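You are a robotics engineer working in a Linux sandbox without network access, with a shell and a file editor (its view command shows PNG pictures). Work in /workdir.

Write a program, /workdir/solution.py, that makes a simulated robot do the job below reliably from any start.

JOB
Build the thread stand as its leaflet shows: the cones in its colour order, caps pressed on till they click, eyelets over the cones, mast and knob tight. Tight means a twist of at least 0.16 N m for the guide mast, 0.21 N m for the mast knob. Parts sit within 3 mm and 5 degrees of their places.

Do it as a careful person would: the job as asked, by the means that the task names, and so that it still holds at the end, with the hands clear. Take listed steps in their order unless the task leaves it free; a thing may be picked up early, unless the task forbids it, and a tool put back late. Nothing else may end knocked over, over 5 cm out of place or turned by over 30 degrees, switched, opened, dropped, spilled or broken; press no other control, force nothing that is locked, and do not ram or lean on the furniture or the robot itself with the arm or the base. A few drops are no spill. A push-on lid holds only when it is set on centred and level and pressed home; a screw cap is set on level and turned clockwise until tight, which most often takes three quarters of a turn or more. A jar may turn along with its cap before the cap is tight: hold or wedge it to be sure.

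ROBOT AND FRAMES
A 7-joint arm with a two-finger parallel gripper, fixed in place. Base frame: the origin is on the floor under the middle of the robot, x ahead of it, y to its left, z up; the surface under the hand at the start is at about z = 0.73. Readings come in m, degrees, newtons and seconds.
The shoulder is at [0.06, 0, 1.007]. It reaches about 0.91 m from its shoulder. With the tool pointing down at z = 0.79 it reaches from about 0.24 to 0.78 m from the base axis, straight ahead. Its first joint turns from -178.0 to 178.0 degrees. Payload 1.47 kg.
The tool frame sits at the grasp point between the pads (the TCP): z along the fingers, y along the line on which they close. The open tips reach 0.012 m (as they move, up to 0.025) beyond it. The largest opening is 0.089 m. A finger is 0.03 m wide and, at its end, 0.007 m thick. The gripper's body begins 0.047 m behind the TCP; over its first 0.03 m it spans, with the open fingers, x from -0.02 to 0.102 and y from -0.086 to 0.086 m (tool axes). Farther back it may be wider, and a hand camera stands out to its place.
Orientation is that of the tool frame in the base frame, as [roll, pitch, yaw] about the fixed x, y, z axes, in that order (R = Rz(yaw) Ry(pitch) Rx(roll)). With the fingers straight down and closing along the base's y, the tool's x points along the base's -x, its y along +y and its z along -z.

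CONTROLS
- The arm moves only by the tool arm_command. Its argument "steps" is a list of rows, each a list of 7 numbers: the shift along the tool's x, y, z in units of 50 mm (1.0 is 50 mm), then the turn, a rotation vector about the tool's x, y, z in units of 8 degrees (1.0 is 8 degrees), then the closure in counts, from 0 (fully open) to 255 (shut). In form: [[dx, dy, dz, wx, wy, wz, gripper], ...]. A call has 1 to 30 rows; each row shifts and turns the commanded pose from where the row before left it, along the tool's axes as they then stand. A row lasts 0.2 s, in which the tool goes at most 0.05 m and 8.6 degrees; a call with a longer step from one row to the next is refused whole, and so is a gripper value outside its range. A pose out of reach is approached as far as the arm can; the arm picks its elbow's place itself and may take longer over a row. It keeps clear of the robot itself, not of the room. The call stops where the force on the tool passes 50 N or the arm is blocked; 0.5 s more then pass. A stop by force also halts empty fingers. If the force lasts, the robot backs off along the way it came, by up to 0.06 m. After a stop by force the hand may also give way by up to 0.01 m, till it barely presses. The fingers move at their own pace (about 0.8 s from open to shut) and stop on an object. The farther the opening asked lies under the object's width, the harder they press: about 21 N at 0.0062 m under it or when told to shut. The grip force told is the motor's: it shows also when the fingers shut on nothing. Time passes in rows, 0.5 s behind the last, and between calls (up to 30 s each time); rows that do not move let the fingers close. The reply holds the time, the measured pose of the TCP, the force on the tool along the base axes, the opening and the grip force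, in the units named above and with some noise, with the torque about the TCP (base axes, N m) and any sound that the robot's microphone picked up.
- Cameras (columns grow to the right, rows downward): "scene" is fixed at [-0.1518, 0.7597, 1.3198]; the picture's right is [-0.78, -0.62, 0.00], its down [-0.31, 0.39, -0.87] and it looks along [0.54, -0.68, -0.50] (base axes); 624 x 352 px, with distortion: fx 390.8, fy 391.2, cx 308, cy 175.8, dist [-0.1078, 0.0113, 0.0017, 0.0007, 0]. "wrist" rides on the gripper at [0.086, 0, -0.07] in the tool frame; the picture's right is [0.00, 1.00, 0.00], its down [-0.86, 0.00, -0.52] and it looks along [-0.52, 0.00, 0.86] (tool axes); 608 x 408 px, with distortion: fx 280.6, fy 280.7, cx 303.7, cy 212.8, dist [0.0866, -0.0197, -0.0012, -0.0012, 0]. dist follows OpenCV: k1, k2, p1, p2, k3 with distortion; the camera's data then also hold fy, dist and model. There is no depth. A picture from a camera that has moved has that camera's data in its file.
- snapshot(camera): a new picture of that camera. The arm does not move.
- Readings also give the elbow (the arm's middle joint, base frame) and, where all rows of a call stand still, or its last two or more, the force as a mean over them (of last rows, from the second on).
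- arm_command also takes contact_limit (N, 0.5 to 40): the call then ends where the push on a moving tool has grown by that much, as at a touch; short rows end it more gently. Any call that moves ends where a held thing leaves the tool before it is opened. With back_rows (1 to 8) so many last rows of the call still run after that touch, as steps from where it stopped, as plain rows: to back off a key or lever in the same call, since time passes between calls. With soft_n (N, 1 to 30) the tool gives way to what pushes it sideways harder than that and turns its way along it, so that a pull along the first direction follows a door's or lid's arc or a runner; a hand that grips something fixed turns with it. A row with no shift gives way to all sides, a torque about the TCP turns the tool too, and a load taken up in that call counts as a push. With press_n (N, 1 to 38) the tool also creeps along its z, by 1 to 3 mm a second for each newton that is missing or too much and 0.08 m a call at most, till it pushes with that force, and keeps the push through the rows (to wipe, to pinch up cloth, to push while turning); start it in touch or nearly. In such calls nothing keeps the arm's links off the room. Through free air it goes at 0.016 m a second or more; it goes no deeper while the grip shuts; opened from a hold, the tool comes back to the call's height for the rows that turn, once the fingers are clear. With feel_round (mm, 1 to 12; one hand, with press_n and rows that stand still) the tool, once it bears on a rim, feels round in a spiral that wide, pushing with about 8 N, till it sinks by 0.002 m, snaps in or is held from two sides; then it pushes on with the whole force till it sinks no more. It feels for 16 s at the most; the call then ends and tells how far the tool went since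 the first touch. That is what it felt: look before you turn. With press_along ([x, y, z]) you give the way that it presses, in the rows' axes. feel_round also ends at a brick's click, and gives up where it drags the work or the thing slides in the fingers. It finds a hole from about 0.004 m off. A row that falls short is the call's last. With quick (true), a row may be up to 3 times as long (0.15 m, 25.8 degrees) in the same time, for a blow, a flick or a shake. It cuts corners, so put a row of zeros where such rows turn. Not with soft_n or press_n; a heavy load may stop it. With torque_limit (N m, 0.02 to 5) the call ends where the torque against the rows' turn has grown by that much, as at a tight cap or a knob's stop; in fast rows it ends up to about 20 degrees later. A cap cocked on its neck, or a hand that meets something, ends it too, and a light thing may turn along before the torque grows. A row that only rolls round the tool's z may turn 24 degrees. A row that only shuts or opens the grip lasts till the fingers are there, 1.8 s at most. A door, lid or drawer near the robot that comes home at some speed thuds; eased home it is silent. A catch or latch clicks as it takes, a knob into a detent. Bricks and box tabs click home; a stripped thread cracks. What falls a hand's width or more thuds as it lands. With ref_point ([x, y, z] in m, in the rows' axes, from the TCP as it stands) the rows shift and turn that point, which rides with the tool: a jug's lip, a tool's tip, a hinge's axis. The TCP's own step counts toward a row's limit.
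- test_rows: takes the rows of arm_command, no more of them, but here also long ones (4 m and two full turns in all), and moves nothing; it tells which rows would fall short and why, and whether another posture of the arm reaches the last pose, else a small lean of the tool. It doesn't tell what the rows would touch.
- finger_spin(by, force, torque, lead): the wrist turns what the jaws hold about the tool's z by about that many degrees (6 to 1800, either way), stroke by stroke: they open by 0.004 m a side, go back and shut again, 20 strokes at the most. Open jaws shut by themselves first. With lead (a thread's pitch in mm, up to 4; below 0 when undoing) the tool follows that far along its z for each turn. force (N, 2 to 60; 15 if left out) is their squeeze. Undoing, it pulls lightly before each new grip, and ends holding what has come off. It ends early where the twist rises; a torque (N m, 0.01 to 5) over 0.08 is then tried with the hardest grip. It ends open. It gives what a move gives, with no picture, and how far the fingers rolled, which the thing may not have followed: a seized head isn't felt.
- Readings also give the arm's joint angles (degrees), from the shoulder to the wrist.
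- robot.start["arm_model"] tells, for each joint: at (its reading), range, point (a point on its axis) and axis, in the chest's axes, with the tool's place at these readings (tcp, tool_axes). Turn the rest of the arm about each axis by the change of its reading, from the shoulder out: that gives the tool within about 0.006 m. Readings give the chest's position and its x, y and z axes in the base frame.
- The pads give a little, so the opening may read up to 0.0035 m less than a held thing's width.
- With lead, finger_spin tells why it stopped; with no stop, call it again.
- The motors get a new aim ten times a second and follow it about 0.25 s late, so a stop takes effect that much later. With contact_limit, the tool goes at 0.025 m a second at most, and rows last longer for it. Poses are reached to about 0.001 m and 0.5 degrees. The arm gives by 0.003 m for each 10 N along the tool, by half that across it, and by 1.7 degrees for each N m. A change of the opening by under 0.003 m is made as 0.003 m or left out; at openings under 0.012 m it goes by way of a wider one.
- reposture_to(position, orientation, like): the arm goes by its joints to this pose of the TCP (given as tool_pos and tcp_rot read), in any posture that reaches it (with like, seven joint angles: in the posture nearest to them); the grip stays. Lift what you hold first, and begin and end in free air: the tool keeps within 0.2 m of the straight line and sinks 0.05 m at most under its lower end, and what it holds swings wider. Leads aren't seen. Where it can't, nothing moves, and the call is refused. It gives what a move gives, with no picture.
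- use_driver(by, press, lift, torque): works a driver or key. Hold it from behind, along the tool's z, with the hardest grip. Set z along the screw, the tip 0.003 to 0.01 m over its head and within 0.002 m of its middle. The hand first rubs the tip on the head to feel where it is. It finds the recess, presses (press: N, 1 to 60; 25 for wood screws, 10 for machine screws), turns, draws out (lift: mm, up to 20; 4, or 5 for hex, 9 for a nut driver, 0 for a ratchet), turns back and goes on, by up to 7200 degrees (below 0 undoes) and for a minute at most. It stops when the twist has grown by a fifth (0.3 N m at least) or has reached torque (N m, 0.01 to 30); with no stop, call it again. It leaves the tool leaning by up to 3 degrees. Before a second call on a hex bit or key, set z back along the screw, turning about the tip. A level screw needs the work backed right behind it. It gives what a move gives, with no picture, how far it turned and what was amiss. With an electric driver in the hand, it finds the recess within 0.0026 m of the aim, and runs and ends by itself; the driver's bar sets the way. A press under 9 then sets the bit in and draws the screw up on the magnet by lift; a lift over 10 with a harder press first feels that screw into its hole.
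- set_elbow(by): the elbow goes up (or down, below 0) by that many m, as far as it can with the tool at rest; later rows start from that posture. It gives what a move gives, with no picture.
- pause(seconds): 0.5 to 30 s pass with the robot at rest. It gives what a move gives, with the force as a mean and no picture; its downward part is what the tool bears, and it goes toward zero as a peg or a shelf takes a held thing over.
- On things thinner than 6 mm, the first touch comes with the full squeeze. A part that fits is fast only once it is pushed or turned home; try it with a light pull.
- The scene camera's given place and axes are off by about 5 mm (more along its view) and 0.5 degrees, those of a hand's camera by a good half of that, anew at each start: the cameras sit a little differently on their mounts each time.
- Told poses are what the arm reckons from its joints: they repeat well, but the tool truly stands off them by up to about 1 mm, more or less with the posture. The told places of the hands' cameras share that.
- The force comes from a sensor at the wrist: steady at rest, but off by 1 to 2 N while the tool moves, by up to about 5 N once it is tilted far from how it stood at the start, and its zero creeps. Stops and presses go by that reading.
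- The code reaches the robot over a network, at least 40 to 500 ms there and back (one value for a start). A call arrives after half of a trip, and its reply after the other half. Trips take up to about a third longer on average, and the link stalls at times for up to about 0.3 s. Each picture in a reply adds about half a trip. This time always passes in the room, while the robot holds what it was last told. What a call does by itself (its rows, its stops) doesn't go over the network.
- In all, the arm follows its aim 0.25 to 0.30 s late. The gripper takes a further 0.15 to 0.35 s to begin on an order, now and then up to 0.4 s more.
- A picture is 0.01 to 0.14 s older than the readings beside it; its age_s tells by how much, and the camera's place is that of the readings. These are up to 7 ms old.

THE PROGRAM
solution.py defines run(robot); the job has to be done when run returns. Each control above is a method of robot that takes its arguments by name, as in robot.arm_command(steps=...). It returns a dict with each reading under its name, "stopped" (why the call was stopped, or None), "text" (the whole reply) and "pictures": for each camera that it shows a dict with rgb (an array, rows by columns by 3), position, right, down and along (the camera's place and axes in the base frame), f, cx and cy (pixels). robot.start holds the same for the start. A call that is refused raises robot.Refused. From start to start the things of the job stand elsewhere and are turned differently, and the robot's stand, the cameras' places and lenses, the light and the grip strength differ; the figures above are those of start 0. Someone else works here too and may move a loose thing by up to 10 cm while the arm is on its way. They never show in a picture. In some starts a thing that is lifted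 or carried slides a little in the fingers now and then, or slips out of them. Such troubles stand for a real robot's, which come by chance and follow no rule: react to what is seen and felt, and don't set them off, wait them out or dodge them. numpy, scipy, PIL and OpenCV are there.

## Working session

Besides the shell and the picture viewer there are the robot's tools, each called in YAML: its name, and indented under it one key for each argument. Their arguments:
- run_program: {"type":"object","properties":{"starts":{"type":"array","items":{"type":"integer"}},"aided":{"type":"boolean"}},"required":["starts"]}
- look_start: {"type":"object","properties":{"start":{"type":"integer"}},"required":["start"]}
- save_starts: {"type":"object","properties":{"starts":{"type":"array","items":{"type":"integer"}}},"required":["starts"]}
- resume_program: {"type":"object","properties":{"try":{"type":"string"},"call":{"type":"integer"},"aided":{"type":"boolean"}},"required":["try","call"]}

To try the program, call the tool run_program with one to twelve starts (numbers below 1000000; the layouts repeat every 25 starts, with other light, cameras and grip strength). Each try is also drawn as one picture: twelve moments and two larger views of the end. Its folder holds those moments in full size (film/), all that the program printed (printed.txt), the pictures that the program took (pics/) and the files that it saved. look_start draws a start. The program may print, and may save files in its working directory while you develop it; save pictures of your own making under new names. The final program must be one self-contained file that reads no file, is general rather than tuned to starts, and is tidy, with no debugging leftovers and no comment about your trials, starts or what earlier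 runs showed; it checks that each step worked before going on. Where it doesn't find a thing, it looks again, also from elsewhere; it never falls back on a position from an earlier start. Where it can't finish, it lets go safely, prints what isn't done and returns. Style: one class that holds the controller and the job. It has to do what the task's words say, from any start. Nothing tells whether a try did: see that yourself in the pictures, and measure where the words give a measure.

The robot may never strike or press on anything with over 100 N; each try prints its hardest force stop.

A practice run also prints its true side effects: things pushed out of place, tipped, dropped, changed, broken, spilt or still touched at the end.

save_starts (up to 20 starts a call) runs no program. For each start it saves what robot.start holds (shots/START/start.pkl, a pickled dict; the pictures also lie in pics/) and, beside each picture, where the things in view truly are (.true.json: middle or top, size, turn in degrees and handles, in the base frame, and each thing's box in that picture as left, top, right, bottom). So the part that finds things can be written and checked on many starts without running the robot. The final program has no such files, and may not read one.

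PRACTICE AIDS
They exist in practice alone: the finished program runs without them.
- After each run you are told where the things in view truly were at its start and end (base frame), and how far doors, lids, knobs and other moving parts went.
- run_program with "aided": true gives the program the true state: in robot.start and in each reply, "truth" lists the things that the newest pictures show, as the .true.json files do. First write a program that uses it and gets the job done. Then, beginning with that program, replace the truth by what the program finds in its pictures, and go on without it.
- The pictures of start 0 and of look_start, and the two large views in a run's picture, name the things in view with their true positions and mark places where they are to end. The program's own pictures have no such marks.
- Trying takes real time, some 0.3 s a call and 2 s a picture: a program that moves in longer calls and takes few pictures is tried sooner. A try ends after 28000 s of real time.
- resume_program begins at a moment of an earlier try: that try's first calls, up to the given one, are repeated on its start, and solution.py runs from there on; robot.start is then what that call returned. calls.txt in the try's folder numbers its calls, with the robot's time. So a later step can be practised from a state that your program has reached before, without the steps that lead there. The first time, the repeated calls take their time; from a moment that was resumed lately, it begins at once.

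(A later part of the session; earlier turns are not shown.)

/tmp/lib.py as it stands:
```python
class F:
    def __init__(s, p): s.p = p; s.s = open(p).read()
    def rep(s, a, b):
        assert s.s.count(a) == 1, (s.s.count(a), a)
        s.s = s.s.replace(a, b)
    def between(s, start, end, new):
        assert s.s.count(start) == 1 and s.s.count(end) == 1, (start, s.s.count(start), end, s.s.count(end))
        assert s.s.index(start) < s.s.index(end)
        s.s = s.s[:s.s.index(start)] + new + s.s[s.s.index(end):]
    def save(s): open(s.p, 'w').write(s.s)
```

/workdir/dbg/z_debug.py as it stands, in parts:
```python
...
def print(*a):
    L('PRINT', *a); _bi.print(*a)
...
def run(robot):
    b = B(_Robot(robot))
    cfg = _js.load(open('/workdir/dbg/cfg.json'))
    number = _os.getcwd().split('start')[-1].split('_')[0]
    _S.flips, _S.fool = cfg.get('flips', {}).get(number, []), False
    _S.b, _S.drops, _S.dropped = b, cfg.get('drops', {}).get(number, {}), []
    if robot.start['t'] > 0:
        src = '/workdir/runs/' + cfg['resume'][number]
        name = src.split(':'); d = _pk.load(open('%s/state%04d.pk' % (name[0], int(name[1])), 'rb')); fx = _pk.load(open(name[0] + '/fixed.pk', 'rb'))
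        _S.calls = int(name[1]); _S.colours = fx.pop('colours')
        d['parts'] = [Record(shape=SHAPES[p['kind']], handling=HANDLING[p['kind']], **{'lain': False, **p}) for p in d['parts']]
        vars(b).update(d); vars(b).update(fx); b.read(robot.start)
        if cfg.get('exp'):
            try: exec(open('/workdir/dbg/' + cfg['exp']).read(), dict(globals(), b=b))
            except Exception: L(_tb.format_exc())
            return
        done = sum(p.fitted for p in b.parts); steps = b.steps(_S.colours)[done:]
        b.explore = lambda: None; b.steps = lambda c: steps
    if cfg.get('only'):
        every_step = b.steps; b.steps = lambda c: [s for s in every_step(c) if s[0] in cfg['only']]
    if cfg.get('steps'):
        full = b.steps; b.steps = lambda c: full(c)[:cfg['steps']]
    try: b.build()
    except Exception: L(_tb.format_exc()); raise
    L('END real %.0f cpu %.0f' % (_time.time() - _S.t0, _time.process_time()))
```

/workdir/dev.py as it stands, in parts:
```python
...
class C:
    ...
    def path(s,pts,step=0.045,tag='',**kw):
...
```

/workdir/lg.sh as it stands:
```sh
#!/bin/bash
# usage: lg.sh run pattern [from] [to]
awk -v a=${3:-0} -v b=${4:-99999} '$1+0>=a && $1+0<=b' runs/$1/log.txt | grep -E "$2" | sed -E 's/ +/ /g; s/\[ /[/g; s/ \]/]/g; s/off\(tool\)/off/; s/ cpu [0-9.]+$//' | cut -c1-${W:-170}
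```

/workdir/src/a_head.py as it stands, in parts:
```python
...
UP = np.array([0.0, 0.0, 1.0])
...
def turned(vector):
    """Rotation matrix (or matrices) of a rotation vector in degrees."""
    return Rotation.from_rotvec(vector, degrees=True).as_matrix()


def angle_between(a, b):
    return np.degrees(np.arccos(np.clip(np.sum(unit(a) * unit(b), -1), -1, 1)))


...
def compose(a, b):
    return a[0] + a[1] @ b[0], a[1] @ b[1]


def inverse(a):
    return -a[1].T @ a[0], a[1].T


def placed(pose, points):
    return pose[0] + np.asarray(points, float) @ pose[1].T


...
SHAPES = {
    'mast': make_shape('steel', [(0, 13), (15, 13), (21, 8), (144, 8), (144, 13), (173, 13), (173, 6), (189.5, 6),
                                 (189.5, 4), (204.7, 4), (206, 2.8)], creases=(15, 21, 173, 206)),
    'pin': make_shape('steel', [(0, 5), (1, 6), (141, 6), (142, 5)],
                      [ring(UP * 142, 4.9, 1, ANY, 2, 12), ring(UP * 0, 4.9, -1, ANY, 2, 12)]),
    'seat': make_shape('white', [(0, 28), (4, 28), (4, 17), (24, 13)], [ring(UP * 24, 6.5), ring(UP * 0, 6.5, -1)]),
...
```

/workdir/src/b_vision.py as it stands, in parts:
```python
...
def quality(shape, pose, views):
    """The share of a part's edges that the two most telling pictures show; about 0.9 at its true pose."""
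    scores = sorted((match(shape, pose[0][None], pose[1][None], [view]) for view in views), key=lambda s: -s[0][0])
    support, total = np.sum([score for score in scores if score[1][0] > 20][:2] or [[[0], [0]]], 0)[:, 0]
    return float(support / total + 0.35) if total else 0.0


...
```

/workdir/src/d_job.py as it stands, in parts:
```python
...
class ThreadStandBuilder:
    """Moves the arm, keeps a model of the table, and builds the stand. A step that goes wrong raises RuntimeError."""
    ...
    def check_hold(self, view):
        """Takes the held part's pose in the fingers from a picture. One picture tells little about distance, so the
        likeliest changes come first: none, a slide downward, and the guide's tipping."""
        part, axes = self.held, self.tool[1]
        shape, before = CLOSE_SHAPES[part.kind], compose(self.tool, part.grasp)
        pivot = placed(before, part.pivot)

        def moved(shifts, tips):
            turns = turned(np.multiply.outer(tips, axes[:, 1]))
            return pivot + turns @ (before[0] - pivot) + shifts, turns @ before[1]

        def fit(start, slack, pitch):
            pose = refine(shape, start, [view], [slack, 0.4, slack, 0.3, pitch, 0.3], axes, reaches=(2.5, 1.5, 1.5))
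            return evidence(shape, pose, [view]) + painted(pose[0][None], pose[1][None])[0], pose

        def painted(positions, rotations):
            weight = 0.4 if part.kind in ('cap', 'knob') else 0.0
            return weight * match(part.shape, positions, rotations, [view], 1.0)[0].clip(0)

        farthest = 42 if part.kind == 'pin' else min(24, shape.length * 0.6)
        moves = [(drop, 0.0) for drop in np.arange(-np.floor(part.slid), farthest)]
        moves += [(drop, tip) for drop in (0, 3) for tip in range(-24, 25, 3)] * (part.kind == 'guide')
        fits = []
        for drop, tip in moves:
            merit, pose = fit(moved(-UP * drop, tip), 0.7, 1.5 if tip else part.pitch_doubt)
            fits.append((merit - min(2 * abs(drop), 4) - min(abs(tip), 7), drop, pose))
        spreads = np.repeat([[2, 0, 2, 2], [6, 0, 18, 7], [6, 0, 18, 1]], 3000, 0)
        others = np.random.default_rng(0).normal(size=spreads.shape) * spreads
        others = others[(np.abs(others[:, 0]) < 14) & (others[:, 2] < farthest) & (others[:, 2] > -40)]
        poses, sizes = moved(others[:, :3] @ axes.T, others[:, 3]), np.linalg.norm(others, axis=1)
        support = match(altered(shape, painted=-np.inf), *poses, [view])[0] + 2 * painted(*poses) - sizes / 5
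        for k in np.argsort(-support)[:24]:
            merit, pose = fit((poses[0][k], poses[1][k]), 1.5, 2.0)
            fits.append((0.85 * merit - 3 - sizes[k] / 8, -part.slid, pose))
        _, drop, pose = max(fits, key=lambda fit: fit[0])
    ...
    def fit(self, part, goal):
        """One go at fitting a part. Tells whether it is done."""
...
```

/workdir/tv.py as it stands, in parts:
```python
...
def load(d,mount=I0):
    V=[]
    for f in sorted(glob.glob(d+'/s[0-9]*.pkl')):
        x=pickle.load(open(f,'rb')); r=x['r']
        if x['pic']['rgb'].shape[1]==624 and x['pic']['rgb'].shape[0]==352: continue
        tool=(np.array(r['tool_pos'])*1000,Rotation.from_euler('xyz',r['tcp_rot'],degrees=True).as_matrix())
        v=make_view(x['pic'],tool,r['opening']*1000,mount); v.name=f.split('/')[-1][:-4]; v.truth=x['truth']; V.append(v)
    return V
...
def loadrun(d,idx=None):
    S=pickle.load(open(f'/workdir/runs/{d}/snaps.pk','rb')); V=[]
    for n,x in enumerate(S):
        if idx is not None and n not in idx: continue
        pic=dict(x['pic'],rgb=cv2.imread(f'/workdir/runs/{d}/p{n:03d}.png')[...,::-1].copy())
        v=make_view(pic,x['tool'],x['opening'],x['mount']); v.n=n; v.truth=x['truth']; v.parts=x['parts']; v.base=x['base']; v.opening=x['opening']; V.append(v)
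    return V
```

View /workdir/v/a.png

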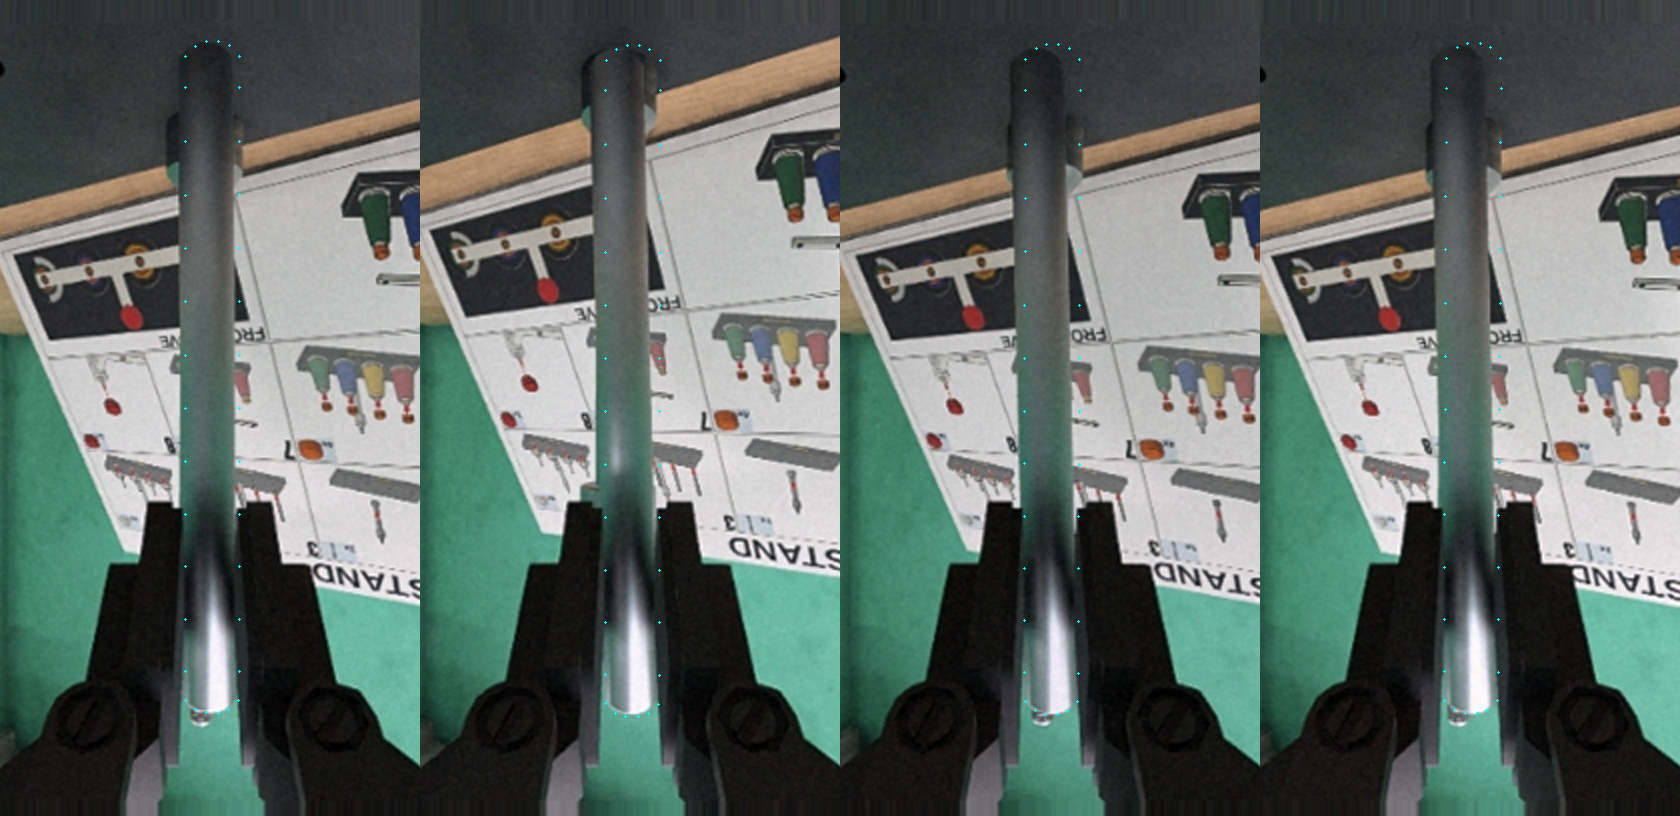

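```bash
cd /workdir && cp -r src src_025 && cat > /tmp/p.py <<'E'
import sys; sys.path.insert(0,'/workdir/dbg')
from lib import F
f=F('/workdir/src/d_job.py')
f.rep("likeliest changes come first: none, a slide downward, and the guide's tipping.","likeliest changes come first: none, a slide downward, the guide's tipping and a pin's swinging aside.")
f.rep("""        def moved(shifts, tips):
            turns = turned(np.multiply.outer(tips, axes[:, 1]))
""","""        def moved(shifts, tips, swing=0.0):
            turns = turned(np.multiply.outer(tips, axes[:, 1]) + swing * np.cross(axes[:, 1], before[1][:, 2]))
""")
f.rep("""        moves = [(drop, 0.0) for drop in np.arange(-np.floor(part.slid), farthest)]
        moves += [(drop, tip) for drop in (0, 3) for tip in range(-24, 25, 3)] * (part.kind == 'guide')
        fits = []
        for drop, tip in moves:
            merit, pose = fit(moved(-UP * drop, tip), 0.7, 1.5 if tip else part.pitch_doubt)
            fits.append((merit - min(2 * abs(drop), 4) - min(abs(tip), 7), drop, pose))
""","""        moves = [(drop, 0, 0) for drop in np.arange(-np.floor(part.slid), farthest)]
        if part.kind == 'guide':
            moves += [(drop, tip, 0) for drop in (0, 3) for tip in range(-24, 25, 3)]
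        if part.kind == 'pin' and part.lain:
            moves += [(drop, 0, swing) for drop in (-2, 0, 2) for swing in np.arange(-3, 3.1, 0.5)]
        fits = []
        for drop, tip, swing in moves:
            merit, pose = fit(moved(-UP * drop, tip, swing), 0.7, 1.5 if tip else part.pitch_doubt)
            fits.append((merit - min(2 * abs(drop), 4) - min(abs(tip), 7) - abs(swing), drop, pose))
""")
f.save()
E
python3 /tmp/p.py; cat > t62.py <<'E'
from tv import *
import re
for run in sys.argv[1:]:
  lines=[l for l in open(f'runs/{run}/log.txt') if 'hold pin' in l]
  idx=[int(l.split()[-1]) for l in lines]
  for v in loadrun(run,idx):
    pose=[p for k,p,h in v.parts if h][0]
    tool=pickle.load(open(f'runs/{run}/snaps.pk','rb'))[v.n]['tool']
    if tool[1][2,2]<-0.7 or pose[1][2,2]<0.9: continue
    b=ThreadStandBuilder.__new__(ThreadStandBuilder); b.tool=tool
    b.held=p=Record(kind='pin',shape=SHAPES['pin'],grasp=compose(inverse(tool),pose),pivot=UP*119,slid=0.0,pitch_doubt=0.85,lain=True)
    b.check_hold(v); P=compose(tool,p.grasp); mid=placed(P,UP*71)
    t=min([t for t in v.truth if 'pin' in t['name']],key=lambda t:np.linalg.norm(np.array(t['centre'])*1000-mid))
    old=[l for l in lines if int(l.split()[-1])==v.n][0]
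    print(run,v.n,'err(tool)',((mid-np.array(t['centre'])*1000-[0,0,.8])@tool[1]).round(1),'tilt %.1f/%d q%.2f'%(angle_between(UP,P[1][:,2]),t['tilt'],quality(p.shape,P,[v])),'old',old.split()[-3])
E
python3 t62.py 025_start1 024_start1 025_start2 025_start3 024_start0
```

```text
025_start1 35 err(tool) [ 0.1 -0.2 -0.6] tilt 0.6/180 q0.78 old q0.65
025_start1 36 err(tool) [-0.3 -0.2 -0.5] tilt 0.6/179 q1.00 old q1.00
025_start1 50 err(tool) [ 0.2  0.4 -0.4] tilt 1.6/2 q0.97 old q0.61
025_start1 51 err(tool) [ 0.1  0.2 -0.8] tilt 1.5/2 q0.95 old q0.44
025_start1 52 err(tool) [-1.  -0.3  4.4] tilt 0.8/6 q0.86 old q0.70
025_start1 53 err(tool) [0.5 0.1 4.2] tilt 0.5/7 q0.93 old q0.93
025_start1 54 err(tool) [-1.  -0.8 10. ] tilt 0.4/14 q0.79 old q0.69
025_start1 55 err(tool) [-1.2 -1.  12.6] tilt 0.5/15 q0.89 old q0.99
025_start1 56 err(tool) [ 3.1 -0.7  3.3] tilt 7.0/17 q0.78 old q0.74
025_start1 77 err(tool) [-0.4 -0.4 -0.4] tilt 1.4/1 q0.95 old q0.47
025_start1 78 err(tool) [ 0.2  0.1 -0.6] tilt 1.6/2 q0.97 old q0.42
025_start1 79 err(tool) [-0.4 -0.1  3.5] tilt 1.2/6 q0.93 old q0.59
025_start1 80 err(tool) [-0.2 -0.7  3.3] tilt 1.3/6 q0.91 old q0.53
025_start1 81 err(tool) [-1.8  0.1 11.3] tilt 0.9/15 q0.75 old q0.75
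025_start1 82 err(tool) [-3.2 -1.4 12.2] tilt 1.3/18 q0.92 old q0.98
025_start1 103 err(tool) [-0.   0.1 -0.8] tilt 0.5/0 q0.69 old q0.69
025_start1 104 err(tool) [-0.2  0.3 -0.8] tilt 0.4/0 q0.70 old q0.70
024_start1 38 err(tool) [ 0.2  0.4 -0.1] tilt 1.1/1 q0.97 old q0.60
024_start1 39 err(tool) [ 0.7 -0.6 -0.2] tilt 1.4/2 q1.00 old q0.55
024_start1 40 err(tool) [ 0.1 -0.5  3.8] tilt 1.6/5 q0.84 old q0.87
024_start1 41 err(tool) [ 6.3 -0.8 44.6] tilt 0.5/7 q0.87 old q0.87
024_start1 62 err(tool) [-0.  -0.  -0.7] tilt 1.5/1 q0.97 old q0.62
024_start1 63 err(tool) [ 0.6  0.2 -0.3] tilt 1.5/1 q1.00 old q0.55
024_start1 64 err(tool) [ 0.4 -0.4  0.3] tilt 1.9/2 q0.96 old q0.62
024_start1 65 err(tool) [ 0.8 -0.3 -0.2] tilt 1.6/2 q1.00 old q0.50
024_start1 74 err(tool) [ 0.5 -0.2 -0.3] tilt 1.0/1 q0.98 old q0.98
024_start1 75 err(tool) [ 0.5  0.2 -0.8] tilt 0.1/1 q0.97 old q0.97
025_start2 59 err(tool) [ 0.   0.3 -0.4] tilt 0.2/180 q0.87 old q0.87
025_start2 60 err(tool) [ 0.6  0.6 -1.1] tilt 0.5/180 q0.85 old q0.85
025_start2 94 err(tool) [ 0.1 -0.  -0.8] tilt 0.6/0 q0.89 old q0.89
025_start2 95 err(tool) [ 1.1  0.7 -0.5] tilt 0.2/1 q0.87 old q0.87
025_start3 48 err(tool) [ 0.3 -0.9 -0.3] tilt 1.0/179 q0.81 old q0.81
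025_start3 49 err(tool) [ 0.5 -0.7 -0.2] tilt 0.5/180 q0.85 old q0.85
025_start3 61 err(tool) [0.  0.2 0. ] tilt 0.2/0 q0.98 old q0.98
025_start3 62 err(tool) [-0.3 -0.5  0.1] tilt 0.1/0 q0.90 old q0.89
024_start0 33 err(tool) [ 1.7  0.6 -3.5] tilt 1.2/3 q0.91 old q0.75
024_start0 34 err(tool) [ 1.6 -0.1 -2.7] tilt 1.1/3 q0.95 old q0.95
```

```bash
cd /workdir && cat > /tmp/p.py <<'E'
import sys; sys.path.insert(0,'/workdir/dbg')
from lib import F
f=F('/workdir/src/d_job.py')
f.rep("""            moves += [(drop, 0, swing) for drop in (-2, 0, 2) for swing in np.arange(-3, 3.1, 0.5)]
""","""            moves += [(drop, 0, swing) for drop in (-2, 0, 2) for swing in np.arange(-3, 3.1, 0.5)]
            moves += [(drop, tip, 0) for drop in (-3, -1.5, 0) for tip in range(-16, 17)]
""")
f.save()
E
python3 /tmp/p.py; python3 t62.py 025_start1 024_start1 025_start2 025_start3 024_start0 | cut -d' ' -f2-
```

```text
35 err(tool) [ 0.1 -0.2 -0.6] tilt 0.6/180 q0.78 old q0.65
36 err(tool) [-0.3 -0.2 -0.5] tilt 0.6/179 q1.00 old q1.00
50 err(tool) [ 0.2  0.4 -0.4] tilt 1.6/2 q0.97 old q0.61
51 err(tool) [ 0.1  0.2 -0.8] tilt 1.5/2 q0.95 old q0.44
52 err(tool) [-1.  -0.3  4.4] tilt 0.8/6 q0.86 old q0.70
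53 err(tool) [0.5 0.1 4.2] tilt 0.5/7 q0.93 old q0.93
54 err(tool) [-1.  -0.8 10. ] tilt 0.4/14 q0.79 old q0.69
55 err(tool) [-1.2 -1.  12.6] tilt 0.5/15 q0.89 old q0.99
56 err(tool) [ 3.1 -0.7  3.3] tilt 7.0/17 q0.78 old q0.74
77 err(tool) [-0.4 -0.4 -0.4] tilt 1.4/1 q0.95 old q0.47
78 err(tool) [ 0.2  0.1 -0.6] tilt 1.6/2 q0.97 old q0.42
79 err(tool) [-0.4 -0.1  3.5] tilt 1.2/6 q0.93 old q0.59
80 err(tool) [-0.2 -0.7  3.3] tilt 1.3/6 q0.91 old q0.53
81 err(tool) [-1.8  0.1 11.3] tilt 0.9/15 q0.75 old q0.75
82 err(tool) [-3.2 -1.4 12.2] tilt 1.3/18 q0.92 old q0.98
103 err(tool) [-0.   0.1 -0.8] tilt 0.5/0 q0.69 old q0.69
104 err(tool) [-0.2  0.3 -0.8] tilt 0.4/0 q0.70 old q0.70
38 err(tool) [ 0.2  0.4 -0.1] tilt 1.1/1 q0.97 old q0.60
39 err(tool) [ 0.7 -0.6 -0.2] tilt 1.4/2 q1.00 old q0.55
40 err(tool) [ 0.1 -0.5  3.8] tilt 1.6/5 q0.84 old q0.87
41 err(tool) [ 6.3 -0.8 44.6] tilt 0.5/7 q0.87 old q0.87
62 err(tool) [-0.  -0.  -0.7] tilt 1.5/1 q0.97 old q0.62
63 err(tool) [ 0.6  0.2 -0.3] tilt 1.5/1 q1.00 old q0.55
64 err(tool) [ 0.4 -0.4  0.3] tilt 1.9/2 q0.96 old q0.62
65 err(tool) [ 0.8 -0.3 -0.2] tilt 1.6/2 q1.00 old q0.50
74 err(tool) [ 0.5 -0.2 -0.3] tilt 1.0/1 q0.98 old q0.98
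75 err(tool) [ 0.5  0.2 -0.8] tilt 0.1/1 q0.97 old q0.97
59 err(tool) [ 0.   0.3 -0.4] tilt 0.2/180 q0.87 old q0.87
60 err(tool) [ 0.6  0.6 -1.1] tilt 0.5/180 q0.85 old q0.85
94 err(tool) [ 0.1 -0.  -0.8] tilt 0.6/0 q0.89 old q0.89
95 err(tool) [ 1.1  0.7 -0.5] tilt 0.2/1 q0.87 old q0.87
48 err(tool) [ 0.3 -0.9 -0.3] tilt 1.0/179 q0.81 old q0.81
49 err(tool) [ 0.5 -0.7 -0.2] tilt 0.5/180 q0.85 old q0.85
61 err(tool) [0.  0.2 0. ] tilt 0.2/0 q0.98 old q0.98
62 err(tool) [-0.3 -0.5  0.1] tilt 0.1/0 q0.90 old q0.89
33 err(tool) [ 1.7  0.6 -3.5] tilt 1.2/3 q0.91 old q0.75
34 err(tool) [ 0.6 -0.1 -0.6] tilt 3.7/3 q1.00 old q0.95
```

```bash
cd /workdir && sed -i '/for drop in (-3, -1.5, 0) for tip in range(-16, 17)/d' src/d_job.py && cat > dbg/cfg.json <<'E'
{"flips":{"0":[0],"1":[1]},"drops":{"6":{"knob":1},"8":{"guide":1},"9":{"knob":1},"1":{"guide":1}}}
E
./mk.sh; awk 'length>120' src/*.py
```

```text
2083 solution.py
```

run_program:
  starts: [0,1,6,8,9,11]
  aided: true

```text
start 0: the program ran to its end; ended at 1333 s after 593 calls; force stops 0; side effects: none; picture: runs/026_start0/film.png
truly, at the start (base frame, m): spool pin middle [0.565, -0.151, 0.81], turned -90.0 degrees; cone seat middle [0.47, -0.175, 0.751], turned -90.0 degrees; red thread cone middle [0.478, 0.33, 0.791], turned 125.0 degrees; spool pin middle [0.565, -0.197, 0.81], turned -90.0 degrees; cone seat middle [0.416, -0.272, 0.751], turned 50.0 degrees; yellow thread cone middle [0.383, 0.305, 0.791], turned -105.0 degrees; spool pin middle [0.565, -0.243, 0.81], turned -90.0 degrees; cone seat middle [0.304, -0.206, 0.751], turned -39.0 degrees; blue thread cone middle [0.56, 0.325, 0.791], turned -90.0 degrees; spool pin middle [0.565, -0.289, 0.81], turned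 -90.0 degrees; cone seat middle [0.643, -0.353, 0.742], turned 85.0 degrees; green thread cone middle [0.298, 0.288, 0.791], turned 5.0 degrees; thread guide middle [0.358, 0.05, 0.761], turned -90.0 degrees; spool cap middle [0.342, 0.481, 0.744], turned 133.0 degrees; spool cap middle [0.403, 0.414, 0.748], turned 8.0 degrees; spool cap middle [0.305, 0.412, 0.748], turned -52.0 degrees
truly, at the end (base frame, m): spool pin middle [0.383, -0.133, 0.745], turned 0.0 degrees; cone seat middle [0.47, -0.175, 0.751], turned -90.0 degrees; red thread cone middle [0.478, 0.33, 0.791], turned 125.0 degrees; spool pin middle [0.497, 0.164, 0.815], turned -44.0 degrees; cone seat middle [0.416, -0.272, 0.751], turned 50.0 degrees; yellow thread cone middle [0.383, 0.305, 0.791], turned -105.0 degrees; spool pin middle [0.497, 0.088, 0.815], turned -15.0 degrees; cone seat middle [0.304, -0.206, 0.751], turned -39.0 degrees; blue thread cone middle [0.56, 0.325, 0.791], turned -90.0 degrees; spool pin middle [0.497, 0.012, 0.815], turned -54.0 degrees; cone seat middle [0.643, -0.353, 0.742], turned 85.0 degrees; green thread cone middle [0.298, 0.288, 0.791], turned 5.0 degrees; thread guide middle [0.358, 0.05, 0.761], turned -90.0 degrees; spool cap middle [0.342, 0.481, 0.744], turned 133.0 degrees; spool cap middle [0.395, 0.409, 0.748], turned 10.0 degrees; spool cap middle [0.305, 0.412, 0.748], turned -52.0 degrees
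A pin is upside down and has to be turned over.
A pin is upside down and has to be turned over.
Trying again, as the fingers did not close on the pin.
Trying again, as the pin does not sit at its place.
A part could not be put back, as the cap slipped out of the fingers.
A pin is upside down and has to be turned over.
There is no way to take the pin as it lies.
There is no way to take the pin as it lies.
There is no way to take the pin as it lies.
There is no way to take the pin as it lies.
There is no way to take the pin as it lies.
There is no way to take the pin as it lies.
There is no way to take the pin as it lies.
There is no way to take the pin as it lies.
There is no way to take the pin as it lies.
There is no way to take the pin as it lies.
There is no way to take the pin as it lies.
There is no way to take the pin as it lies.
There is no way to take the pin as it lies.
Stopped, as the pin could not be fitted. Not fitted: red, yellow, blue, green, cap, cap, cap, cap, knob, guide, seat, seat, seat, seat, pin

start 1: the program ran to its end; ended at 1491 s after 837 calls; force stops 0; side effects: none; picture: runs/026_start1/film.png
truly, at the start (base frame, m): spool pin middle [0.506, 0.363, 0.81], turned -45.0 degrees; cone seat middle [0.499, 0.28, 0.751], turned 134.0 degrees; red thread cone middle [0.103, 0.626, 0.791], turned -45.0 degrees; spool pin middle [0.539, 0.331, 0.81], turned -45.0 degrees; cone seat middle [0.712, 0.271, 0.742], turned -179.0 degrees; yellow thread cone middle [0.128, 0.803, 0.791], turned -136.0 degrees; spool pin middle [0.571, 0.298, 0.81], turned -45.0 degrees; cone seat middle [0.371, 0.201, 0.751], turned 34.0 degrees; blue thread cone middle [0.166, 0.696, 0.791], turned -45.0 degrees; spool pin middle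 [0.604, 0.266, 0.81], turned -45.0 degrees; cone seat middle [0.448, 0.049, 0.751], turned -135.0 degrees; green thread cone middle [0.035, 0.671, 0.791], turned -148.0 degrees; thread guide middle [0.217, 0.359, 0.761], turned -45.0 degrees; spool cap middle [-0.045, 0.645, 0.748], turned 83.0 degrees; spool cap middle [0.003, 0.511, 0.748], turned 179.0 degrees; spool cap middle [-0.097, 0.581, 0.748], turned 35.0 degrees
truly, at the end (base frame, m): cone seat middle [0.289, 0.485, 0.776], turned 148.0 degrees; red thread cone middle [0.235, 0.538, 0.82], turned -58.0 degrees; cone seat middle [0.397, 0.377, 0.776], turned -114.0 degrees; yellow thread cone middle [0.288, 0.486, 0.82], turned 146.0 degrees; cone seat middle [0.235, 0.538, 0.776], turned 76.0 degrees; blue thread cone middle [0.343, 0.429, 0.82], turned -65.0 degrees; cone seat middle [0.343, 0.43, 0.776], turned -70.0 degrees; green thread cone middle [0.398, 0.378, 0.82], turned -163.0 degrees; thread guide middle [0.34, 0.48, 0.946], turned -45.0 degrees; spool cap middle [0.288, 0.485, 0.883], turned 85.0 degrees; spool cap middle [0.397, 0.377, 0.883], turned 131.0 degrees; spool cap middle [0.343, 0.43, 0.883], turned -53.0 degrees; spool cap middle [0.236, 0.538, 0.883], turned -53.0 degrees; guide mast middle [0.359, 0.5, 0.867], turned -147.0 degrees; mast knob middle [0.359, 0.5, 0.967], turned -145.0 degrees; thread stand base middle [0.331, 0.472, 0.757], turned -45.0 degrees
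A pin is upside down and has to be turned over.
A pin is upside down and has to be turned over.
Trying again, as the guide slipped out of the fingers.
The thread stand is built.

start 6: the program ran to its end; ended at 1003 s after 557 calls; force stops 0; side effects: none; picture: runs/026_start6/film.png
truly, at the start (base frame, m): spool pin middle [0.615, -0.101, 0.81], turned -90.0 degrees; cone seat middle [0.557, -0.118, 0.751], turned 38.0 degrees; red thread cone middle [0.505, 0.365, 0.791], turned -25.0 degrees; spool pin middle [0.615, -0.147, 0.81], turned -90.0 degrees; cone seat middle [0.561, -0.219, 0.751], turned -84.0 degrees; yellow thread cone middle [0.61, 0.47, 0.791], turned -90.0 degrees; spool pin middle [0.615, -0.193, 0.81], turned -90.0 degrees; cone seat middle [0.603, -0.338, 0.748], turned 3.0 degrees; blue thread cone middle [0.61, 0.375, 0.791], turned -90.0 degrees; spool pin middle [0.615, -0.239, 0.81], turned -90.0 degrees; cone seat middle [0.37, -0.289, 0.751], turned 152.0 degrees; green thread cone middle [0.515, 0.465, 0.791], turned -90.0 degrees; thread guide middle [0.408, 0.1, 0.761], turned -90.0 degrees; spool cap middle [0.331, 0.34, 0.744], turned 154.0 degrees; spool cap middle [0.405, 0.359, 0.748], turned -90.0 degrees; spool cap middle [0.368, 0.416, 0.748], turned -107.0 degrees
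truly, at the end (base frame, m): cone seat middle [0.547, 0.214, 0.776], turned 65.0 degrees; red thread cone middle [0.547, 0.215, 0.82], turned -38.0 degrees; cone seat middle [0.547, 0.138, 0.776], turned -85.0 degrees; yellow thread cone middle [0.546, 0.138, 0.82], turned -108.0 degrees; cone seat middle [0.547, -0.014, 0.776], turned 40.0 degrees; blue thread cone middle [0.548, 0.062, 0.82], turned -167.0 degrees; cone seat middle [0.548, 0.062, 0.776], turned -155.0 degrees; green thread cone middle [0.548, -0.015, 0.82], turned -129.0 degrees; thread guide middle [0.58, 0.1, 0.946], turned -90.0 degrees; spool cap middle [0.547, -0.014, 0.883], turned 113.0 degrees; spool cap middle [0.547, 0.214, 0.883], turned -116.0 degrees; spool cap middle [0.547, 0.138, 0.883], turned -113.0 degrees; spool cap middle [0.547, 0.062, 0.883], turned 96.0 degrees; guide mast middle [0.607, 0.1, 0.867], turned 159.0 degrees; mast knob middle [0.607, 0.1, 0.967], turned 83.0 degrees; thread stand base middle [0.567, 0.1, 0.757], turned -90.0 degrees
The thread stand is built.

start 8: the program ran to its end; ended at 1249 s after 693 calls; force stops 0; side effects: none; picture: runs/026_start8/film.png
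truly, at the start (base frame, m): spool pin middle [0.615, -0.101, 0.81], turned -90.0 degrees; cone seat middle [0.686, -0.218, 0.747], turned 121.0 degrees; red thread cone middle [0.342, 0.441, 0.791], turned 171.0 degrees; spool pin middle [0.615, -0.147, 0.81], turned -90.0 degrees; cone seat middle [0.656, -0.33, 0.749], turned 121.0 degrees; yellow thread cone middle [0.61, 0.47, 0.791], turned -90.0 degrees; spool pin middle [0.615, -0.193, 0.81], turned -90.0 degrees; cone seat middle [0.512, -0.18, 0.751], turned -14.0 degrees; blue thread cone middle [0.61, 0.375, 0.791], turned -90.0 degrees; spool pin middle [0.615, -0.239, 0.81], turned -90.0 degrees; cone seat middle [0.367, -0.164, 0.751], turned -139.0 degrees; green thread cone middle [0.523, 0.439, 0.791], turned -176.0 degrees; thread guide middle [0.407, 0.1, 0.761], turned -90.0 degrees; spool cap middle [0.509, 0.538, 0.744], turned -3.0 degrees; spool cap middle [0.406, 0.321, 0.748], turned -21.0 degrees; spool cap middle [0.462, 0.453, 0.748], turned -95.0 degrees
truly, at the end (base frame, m): cone seat middle [0.547, 0.062, 0.776], turned -168.0 degrees; red thread cone middle [0.547, 0.214, 0.82], turned 133.0 degrees; cone seat middle [0.547, -0.013, 0.776], turned 139.0 degrees; yellow thread cone middle [0.547, 0.139, 0.82], turned -126.0 degrees; cone seat middle [0.547, 0.214, 0.776], turned 34.0 degrees; blue thread cone middle [0.548, 0.062, 0.82], turned 169.0 degrees; cone seat middle [0.547, 0.138, 0.776], turned -49.0 degrees; green thread cone middle [0.547, -0.013, 0.82], turned 156.0 degrees; thread guide middle [0.58, 0.1, 0.946], turned -90.0 degrees; spool cap middle [0.547, -0.014, 0.883], turned 113.0 degrees; spool cap middle [0.547, 0.062, 0.883], turned -113.0 degrees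; spool cap middle [0.547, 0.214, 0.883], turned -115.0 degrees; spool cap middle [0.547, 0.138, 0.883], turned 34.0 degrees; guide mast middle [0.607, 0.1, 0.867], turned 162.0 degrees; mast knob middle [0.607, 0.1, 0.967], turned 147.0 degrees; thread stand base middle [0.568, 0.1, 0.757], turned -90.0 degrees
Trying again, as the guide slipped out of the fingers.
The thread stand is built.

start 9: the program ran to its end; ended at 1293 s after 648 calls; force stops 0; side effects: none; picture: runs/026_start9/film.png
truly, at the start (base frame, m): spool pin middle [0.665, -0.101, 0.81], turned -90.0 degrees; cone seat middle [0.607, -0.122, 0.751], turned -3.0 degrees; red thread cone middle [0.511, 0.334, 0.791], turned -128.0 degrees; spool pin middle [0.665, -0.147, 0.81], turned -90.0 degrees; cone seat middle [0.738, -0.319, 0.742], turned 136.0 degrees; yellow thread cone middle [0.66, 0.47, 0.791], turned -90.0 degrees; spool pin middle [0.665, -0.193, 0.81], turned -90.0 degrees; cone seat middle [0.598, -0.285, 0.751], turned -148.0 degrees; blue thread cone middle [0.66, 0.375, 0.791], turned -90.0 degrees; spool pin middle [0.665, -0.239, 0.81], turned -90.0 degrees; cone seat middle [0.484, -0.116, 0.751], turned -158.0 degrees; green thread cone middle [0.565, 0.465, 0.791], turned -90.0 degrees; thread guide middle [0.457, 0.1, 0.761], turned -90.0 degrees; spool cap middle [0.4, 0.272, 0.748], turned -92.0 degrees; spool cap middle [0.443, 0.402, 0.748], turned 17.0 degrees; spool cap middle [0.505, 0.413, 0.748], turned 37.0 degrees
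truly, at the end (base frame, m): cone seat middle [0.597, 0.138, 0.776], turned 51.0 degrees; red thread cone middle [0.598, 0.214, 0.82], turned -139.0 degrees; cone seat middle [0.598, -0.013, 0.776], turned 158.0 degrees; yellow thread cone middle [0.597, 0.139, 0.82], turned -128.0 degrees; cone seat middle [0.597, 0.063, 0.776], turned -106.0 degrees; blue thread cone middle [0.597, 0.063, 0.82], turned -95.0 degrees; cone seat middle [0.598, 0.214, 0.776], turned -96.0 degrees; green thread cone middle [0.598, -0.012, 0.82], turned -116.0 degrees; thread guide middle [0.63, 0.1, 0.946], turned -89.0 degrees; spool cap middle [0.598, 0.214, 0.883], turned -108.0 degrees; spool cap middle [0.598, -0.013, 0.883], turned -28.0 degrees; spool cap middle [0.598, 0.138, 0.883], turned -9.0 degrees; spool cap middle [0.598, 0.062, 0.883], turned 147.0 degrees; guide mast middle [0.657, 0.1, 0.867], turned -60.0 degrees; mast knob middle [0.657, 0.1, 0.967], turned -4.0 degrees; thread stand base middle [0.618, 0.1, 0.757], turned -90.0 degrees
Trying again, as the seat slipped out of the fingers.
Trying again, as the knob slipped out of the fingers.
The thread stand is built.

start 11: the program ran to its end; ended at 1212 s after 595 calls; force stops 0; side effects: none; picture: runs/026_start11/film.png
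truly, at the start (base frame, m): spool pin middle [0.612, 0.328, 0.81], turned -45.0 degrees; cone seat middle [0.528, 0.191, 0.751], turned 58.0 degrees; red thread cone middle [0.209, 0.59, 0.791], turned -45.0 degrees; spool pin middle [0.645, 0.296, 0.81], turned -45.0 degrees; cone seat middle [0.543, 0.021, 0.751], turned 26.0 degrees; yellow thread cone middle [0.205, 0.728, 0.791], turned -45.0 degrees; spool pin middle [0.677, 0.263, 0.81], turned -45.0 degrees; cone seat middle [0.637, 0.152, 0.751], turned 3.0 degrees; blue thread cone middle [0.272, 0.661, 0.791], turned -45.0 degrees; spool pin middle [0.71, 0.231, 0.81], turned -45.0 degrees; cone seat middle [0.559, 0.113, 0.751], turned -45.0 degrees; green thread cone middle [0.115, 0.624, 0.791], turned 97.0 degrees; thread guide middle [0.324, 0.324, 0.761], turned -45.0 degrees; spool cap middle [0.228, 0.513, 0.748], turned 179.0 degrees; spool cap middle [0.165, 0.537, 0.748], turned -145.0 degrees; spool cap middle [0.049, 0.476, 0.744], turned -42.0 degrees
truly, at the end (base frame, m): cone seat middle [0.342, 0.503, 0.776], turned 97.0 degrees; red thread cone middle [0.342, 0.503, 0.82], turned -55.0 degrees; cone seat middle [0.449, 0.396, 0.776], turned 34.0 degrees; yellow thread cone middle [0.396, 0.45, 0.82], turned -68.0 degrees; cone seat middle [0.503, 0.342, 0.776], turned 31.0 degrees; blue thread cone middle [0.45, 0.396, 0.82], turned -78.0 degrees; cone seat middle [0.395, 0.449, 0.776], turned 31.0 degrees; green thread cone middle [0.504, 0.342, 0.82], turned 31.0 degrees; thread guide middle [0.446, 0.445, 0.946], turned -45.0 degrees; spool cap middle [0.342, 0.502, 0.883], turned 167.0 degrees; spool cap middle [0.395, 0.449, 0.883], turned -165.0 degrees; spool cap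 middle [0.449, 0.395, 0.883], turned 179.0 degrees; spool cap middle [0.503, 0.342, 0.883], turned 153.0 degrees; guide mast middle [0.465, 0.465, 0.867], turned -167.0 degrees; mast knob middle [0.465, 0.465, 0.967], turned -125.0 degrees; thread stand base middle [0.437, 0.437, 0.757], turned -45.0 degrees
The thread stand is built.
```

```bash
cd /workdir; W=185 ./lg.sh 026_start0 "STEP|plan|took|PRINT|RECOVERED|TRI|FOOL|sits|hold|peck" 290 1120 | awk '/peck pin miss/{n++; next} {if(n) print "   misses",n; n=0; print}' | grep -v "plan cap"
```

```text
 291 c125 TRIED True catches True [0]
 291 c125 FOOLED
 291 c125 PRINT A pin is upside down and has to be turned over.
 291 c125 plan TIDY pin cost 31.4 pick [462.3 22.4 870.6 107.6 -50.6 -42.4] place [361.8 -31.4 761. 111.4 23.6 -4.2] lift 8.5 lean -114 open 29
 303 c130 took pin o11.9 grasp [20.9 -0. 7.4]
 310 c135 hold pin moved [-1.1 -0.3 -2.4] [0. 0.2 0.1] [379.3 -133.6 783.3] err [0.3 -1.6 2.3] tilt 90.0/90 q0.79 snap 23
 332 c146 RECOVERED pin [379.9 -135.4 744.6] err [1.9 -1.4 -0.4] tilt 89.7/90 
 347 c153 plan pin cost 30.3 pick [339.8 -14.8 769.7 94.5 -29.5 5.3] place [451.9 18.3 864.1 51.7 56.4 -20.5] lift 0.0 lean -60 open 29
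 352 c156 plan pin cost 27.2 pick [340.1 -14.7 769.7 93.8 -29.5 5.7] place [451.9 18.3 864.1 51.7 56.4 -20.5] lift 0.0 lean -60 open 29
 358 c158 took pin o11.9 grasp [91.7 0. 79.8]
 364 c162 hold pin moved [-1.4 0.8 0.5] [-0.3 -0.9 0.5] [497.9 162.8 877.5] err [-0.1 -0.2 0.5] tilt 1.2/180 q0.98 snap 30
 368 c164 hold pin moved [0.1 -0.3 -0.4] [0.1 0. -0.1] [497.2 164.2 855.7] err [0.2 -0.8 0.7] tilt 0.2/179 q0.97 snap 31
 376 c168 peck pin ON off -0.31 -0.42 over rim -20.3
 379 c171 sits pin False [497.2 164.4 815.9] err [0.2 0.4 0.9] tilt 0.0/180 q0.92
 389 c176 sits pin True [497.2 164.4 815.9] err [0.2 0.4 0.9] tilt 0.0/180 q0.88
 408 c186 took cap o27.3 grasp [0.1 0. 24.9]
 414 c190 hold cap moved [-0.3 0. 0.2] [0. 0.1 -0.] [497.7 164.2 936.2] err [0.7 0.2 1.2] tilt 0.1/0 q0.97 snap 37
 423 c195 peck cap ON off -0.50 -0.59 over rim -7.9
 444 c205 TRIED True catches False [180]
 444 c205 PRINT A pin is upside down and has to be turned over.
 444 c205 plan TIDY pin cost 31.4 pick [462.3 22.4 870.6 107.6 -50.6 -42.4] place [361.8 -31.4 761. 111.4 23.6 -4.2] lift 8.5 lean -114 open 29
 455 c210 took pin o11.9 grasp [21. -0. 7.9]
 463 c215 hold pin moved [-0.9 -0.2 -2.3] [0. 0.4 0.] [378. -133.7 782.1] err [-0. -0.7 2.1] tilt 90.5/90 q0.82 snap 38
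 484 c226 RECOVERED pin [552. 42.3 833.1] tilt 0.0 
 492 c228 plan pin none
 502 c233 plan pin none
 502 c233 plan TIDY pin cost 25.1 pick [479.7 9.2 797.8 303.3 -22.1 -20.3] place [395.2 33.8 762.8 246.2 59.1 10.4] lift 3.8 lean -30 open 20
 521 c236 plan pin none
 521 c236 plan TIDY pin cost 28.0 pick [481.2 9.3 797.5 307. -29.4 -13.7] place [395.1 33.8 762.8 246.2 59.1 10.4] lift 3.8 lean -30 open 20
 543 c240 PRINT Trying again, as the fingers did not close on the pin.
 572 c254 RECOVERED pin [384.5 -133. 746.7] err [3.5 1. 1.7] tilt 89.8/90 
 582 c259 plan pin cost 31.7 pick [363.4 -29.9 769.7 289.3 29.5 -5.5] place [452.4 22.9 864.1 307.1 -30. -52.] lift 0.0 lean -60 open 29
 588 c262 plan pin cost 28.1 pick [361.3 -30.2 769.7 290.1 29.5 -5.3] place [452.3 22.9 864.1 307.1 -30. -52.] lift 0.0 lean -60 open 29
 595 c265 took pin o11.5 grasp [91. -0. 80.5]
 603 c270 hold pin moved [-1.1 0.3 1.1] [-0.1 -0.5 0.1] [498. 163.4 877.] err [-1. 0.4 1.] tilt 0.6/180 q0.99 snap 53
 606 c272 hold pin moved [0.1 -1.5 0.3] [0.1 0.2 -0.2] [496.9 166.3 856.1] err [-0.1 1.3 1.1] tilt 0.4/179 q0.97 snap 54
   misses 12
 667 c320 hold pin moved [0.1 -0.4 -0.4] [0.1 0. -0.1] [498.2 162.2 876.4] err [6.2 -2.8 -2.6] tilt 0.2/171 q0.90 snap 55
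 671 c322 hold pin moved [-0.4 -0.4 -0.5] [0.2 -0.3 -0.4] [495.4 166.9 856.7] err [5.4 -3.1 -2.3] tilt 0.7/171 q0.95 snap 56
   misses 2
 684 c332 hold pin moved [-0. 1.8 -0.1] [-0.5 -0. 0.8] [497.5 166.7 830.8] err [7.5 -3.3 -3.2] tilt 1.0/166 q0.83 snap 57
   misses 2
 691 c337 hold pin moved [0.7 0.1 -0.2] [0. 0.5 -0.] [496.6 165.8 829.8] err [8.6 -4.2 -4.2] tilt 1.3/165 q0.85 snap 58
   misses 2
 696 c341 hold pin moved [0.2 -0.3 -0.] [0. 0.1 -0.1] [497.1 165.6 828.8] err [10.1 -4.4 -4.2] tilt 1.1/163 q0.80 snap 59
 696 c341 peck pin ON off -0.01 0.79 over rim -7.0
 696 c341 peck pin ON off -0.01 0.79 over rim -7.0
 700 c344 sits pin False [497.2 164.4 815.9] tilt 0.0 q0.33
 710 c349 sits pin False [497.2 164.4 815.9] tilt 0.0 q0.37
 710 c349 PRINT Trying again, as the pin does not sit at its place.
 746 c368 RECOVERED pin [537.6 140. 767.1] err [1.6 -1. -2.9] tilt 91.4/90 
 758 c372 plan pin none
 758 c372 plan TIDY pin cost 29.9 pick [497.2 16.6 790.3 133.2 -0. -0.] place [345.6 -22.9 765.5 42.9 0. 0.] lift 0.0 lean 90 open 29
 763 c375 plan pin none
 763 c375 plan TIDY pin cost 29.0 pick [497.1 16.6 790.3 133.1 0. 0.] place [345.6 -22.9 765.4 42.9 0. 0.] lift 0.0 lean 90 open 29
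 770 c377 took pin o11.5 grasp [-70.2 0. 18.9]
 779 c382 hold pin moved [-0.3 -0.2 -0.1] [-0. -0. 0.1] [378.5 -134.6 781.2] err [0.5 0.4 1.2] tilt 90.1/90 q0.79 snap 73
 801 c393 RECOVERED pin [381.2 -140.2 742.8] err [3.2 -5.2 -2.2] tilt 90.2/90 
 811 c398 plan pin cost 30.5 pick [315.4 -29.6 769.7 229.6 10.3 -28.2] place [452.2 23. 864.1 307. -30. -52.] lift 0.0 lean -60 open 29
 816 c401 plan pin cost 29.7 pick [314.8 -29.5 769.7 229.6 10.3 -28.2] place [452.2 23. 864.1 307. -30. -52.] lift 0.0 lean -60 open 29
 821 c403 took pin o11.9 grasp [90.1 0. 80.]
 830 c407 hold pin moved [-0.1 -0.9 0.5] [0.1 0. -0.2] [499. 163.3 877.] err [0. 0.3 1.] tilt 0.3/179 q0.99 snap 80
 833 c409 hold pin moved [-0.2 -0.3 0.3] [0. -0.1 -0.1] [496.1 164.6 855.8] err [0.1 0.6 0.8] tilt 0.3/179 q1.00 snap 81
   misses 1
 848 c419 peck pin ON off -0.13 0.03 over rim -20.1
 851 c422 sits pin True [497.2 164.4 815.9] err [0.2 0.4 0.9] tilt 0.0/180 q0.98
 870 c432 took cap o27.6 grasp [-0.5 -0. 26.1]
 876 c436 hold cap moved [-0.4 -0.3 -0.] [-0. 0.1 0.] [497.9 162.8 936.7] err [0.9 -0.2 0.7] tilt 0.2/0 q1.00 snap 85
 882 c439 peck cap ON off 0.23 0.16 over rim -8.5
 895 c446 PRINT A part could not be put back, as the cap slipped out of the fingers.
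 899 c448 TRIED True catches False [180]
 899 c448 PRINT A pin is upside down and has to be turned over.
 899 c448 plan TIDY pin cost 31.8 pick [455.8 21.8 822.6 318.2 -22.6 -62.] place [348.3 -23.9 761. 293.9 24. -0.] lift 8.5 lean 114 open 29
 909 c452 took pin o11.9 grasp [-65.5 -0. -12.5]
 917 c457 hold pin moved [-0.1 -0.4 -0.] [0. 0. -0.] [377.9 -134.8 781.3] err [0.9 -0.8 0.3] tilt 89.9/90 q0.92 snap 86
 938 c468 RECOVERED pin [551.6 42.6 832.6] tilt 0.0 
 938 c468 plan pin none
 948 c472 plan pin none
 948 c472 plan TIDY pin none
 948 c472 PRINT There is no way to take the pin as it lies.
 948 c472 plan pin cost 0.2 pick [542.2 -21.3 859.2 129.1 0.1 0.3] place [467.1 20.6 864.4 129.4 -0. 0.] lift 0.0 lean 0 open 29
 970 c478 plan pin cost 0.0 pick [542.5 -21.3 859.9 129. -0. -0.] place [467.1 20.6 864.4 129.4 -0. 0.] lift 0.0 lean 0 open 29
 975 c480 took pin o11.9 grasp [0.2 -0. 119.]
 982 c485 hold pin moved [-0.7 -0.5 -0.1] [0.2 -0.1 0.] [497.2 164.9 877.1] err [0.2 0.9 2.1] tilt 0.4/0 q0.99 snap 94
 986 c487 hold pin moved [-0.2 0.3 0.1] [-0.1 0. -0.] [496.6 164.3 856.1] err [-0.4 0.3 1.1] tilt 0.3/0 q0.97 snap 95
 994 c491 peck pin ON off 1.14 -0.66 over rim -19.5
 997 c494 sits pin True [497.2 164.4 815.9] err [0.2 0.4 0.9] tilt 0.0/0 q0.91
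 997 c494 === STEP pin [0. 38. 0.] real 1926
 997 c494 plan pin cost 1.3 pick [560.6 -25.7 858.2 132.8 -0.2 0.2] place [446.1 11.4 864.4 168.6 -0. 0.] lift 0.0 lean -0 open 29
1008 c500 plan pin cost 1.2 pick [560.7 -25.6 860.1 132.8 -0. -0.] place [446.1 11.4 864.4 168.6 -0. 0.] lift 0.0 lean 0 open 29
1014 c502 took pin o11.9 grasp [-0.3 -0. 120.3]
1020 c506 hold pin moved [-0.1 0.8 -0.2] [0.1 0.2 -0.] [497.5 87.8 874.6] err [0.5 0.8 1.6] tilt 0.4/0 q0.99 snap 99
1023 c508 hold pin moved [-0.2 -0.2 0.6] [-0.1 -0.2 0.] [496.7 87.8 855.3] err [-0.3 -0.2 1.3] tilt 0.2/0 q0.97 snap 100
1030 c511 peck pin ON off 0.90 -0.13 over rim -19.5
1033 c514 sits pin True [497.3 88.4 815.9] err [0.3 0.4 0.9] tilt 0.0/0 q0.79
1033 c514 === STEP pin [0. -38. 0.] real 1991
1033 c514 plan pin cost 0.2 pick [582. -29.8 858.2 173.3 -0.1 0.2] place [437.4 1.6 864.4 178.4 -0. 0.] lift 0.0 lean 0 open 29
1045 c520 plan pin cost 0.1 pick [582.4 -29.7 860.3 173.3 -0. -0.] place [437.4 1.6 864.4 178.4 -0. 0.] lift 0.0 lean -0 open 29
1050 c522 took pin o11.9 grasp [0. 0. 119.5]
1056 c526 hold pin moved [-0.2 0.7 0.3] [-0.2 0. 0.] [498.2 12.1 875.4] err [0.2 0.1 1.4] tilt 0.4/0 q1.00 snap 104
1059 c528 hold pin moved [-0.3 0.1 -0.2] [-0. 0.1 -0.] [497.1 12.4 856.1] err [0.1 0.4 1.1] tilt 0.3/0 q1.00 snap 105
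1067 c532 peck pin ON off 1.22 0.21 over rim -19.3
1070 c535 sits pin False [497.3 12.4 815.9] err [0.3 0.4 0.9] tilt 0.0/0 q0.71
1082 c540 sits pin True [497.3 12.4 815.9] err [0.3 0.4 0.9] tilt 0.0/0 q0.81
1082 c540 === STEP pin [0. -114. 0.] real 2074
1082 c540 plan pin none
1093 c545 plan pin none
1093 c545 plan TIDY pin none
1093 c545 PRINT There is no way to take the pin as it lies.
1093 c545 plan pin none
1114 c549 plan pin none
1114 c549 plan TIDY pin none
1114 c549 PRINT There is no way to take the pin as it lies.
1114 c549 plan pin none
```

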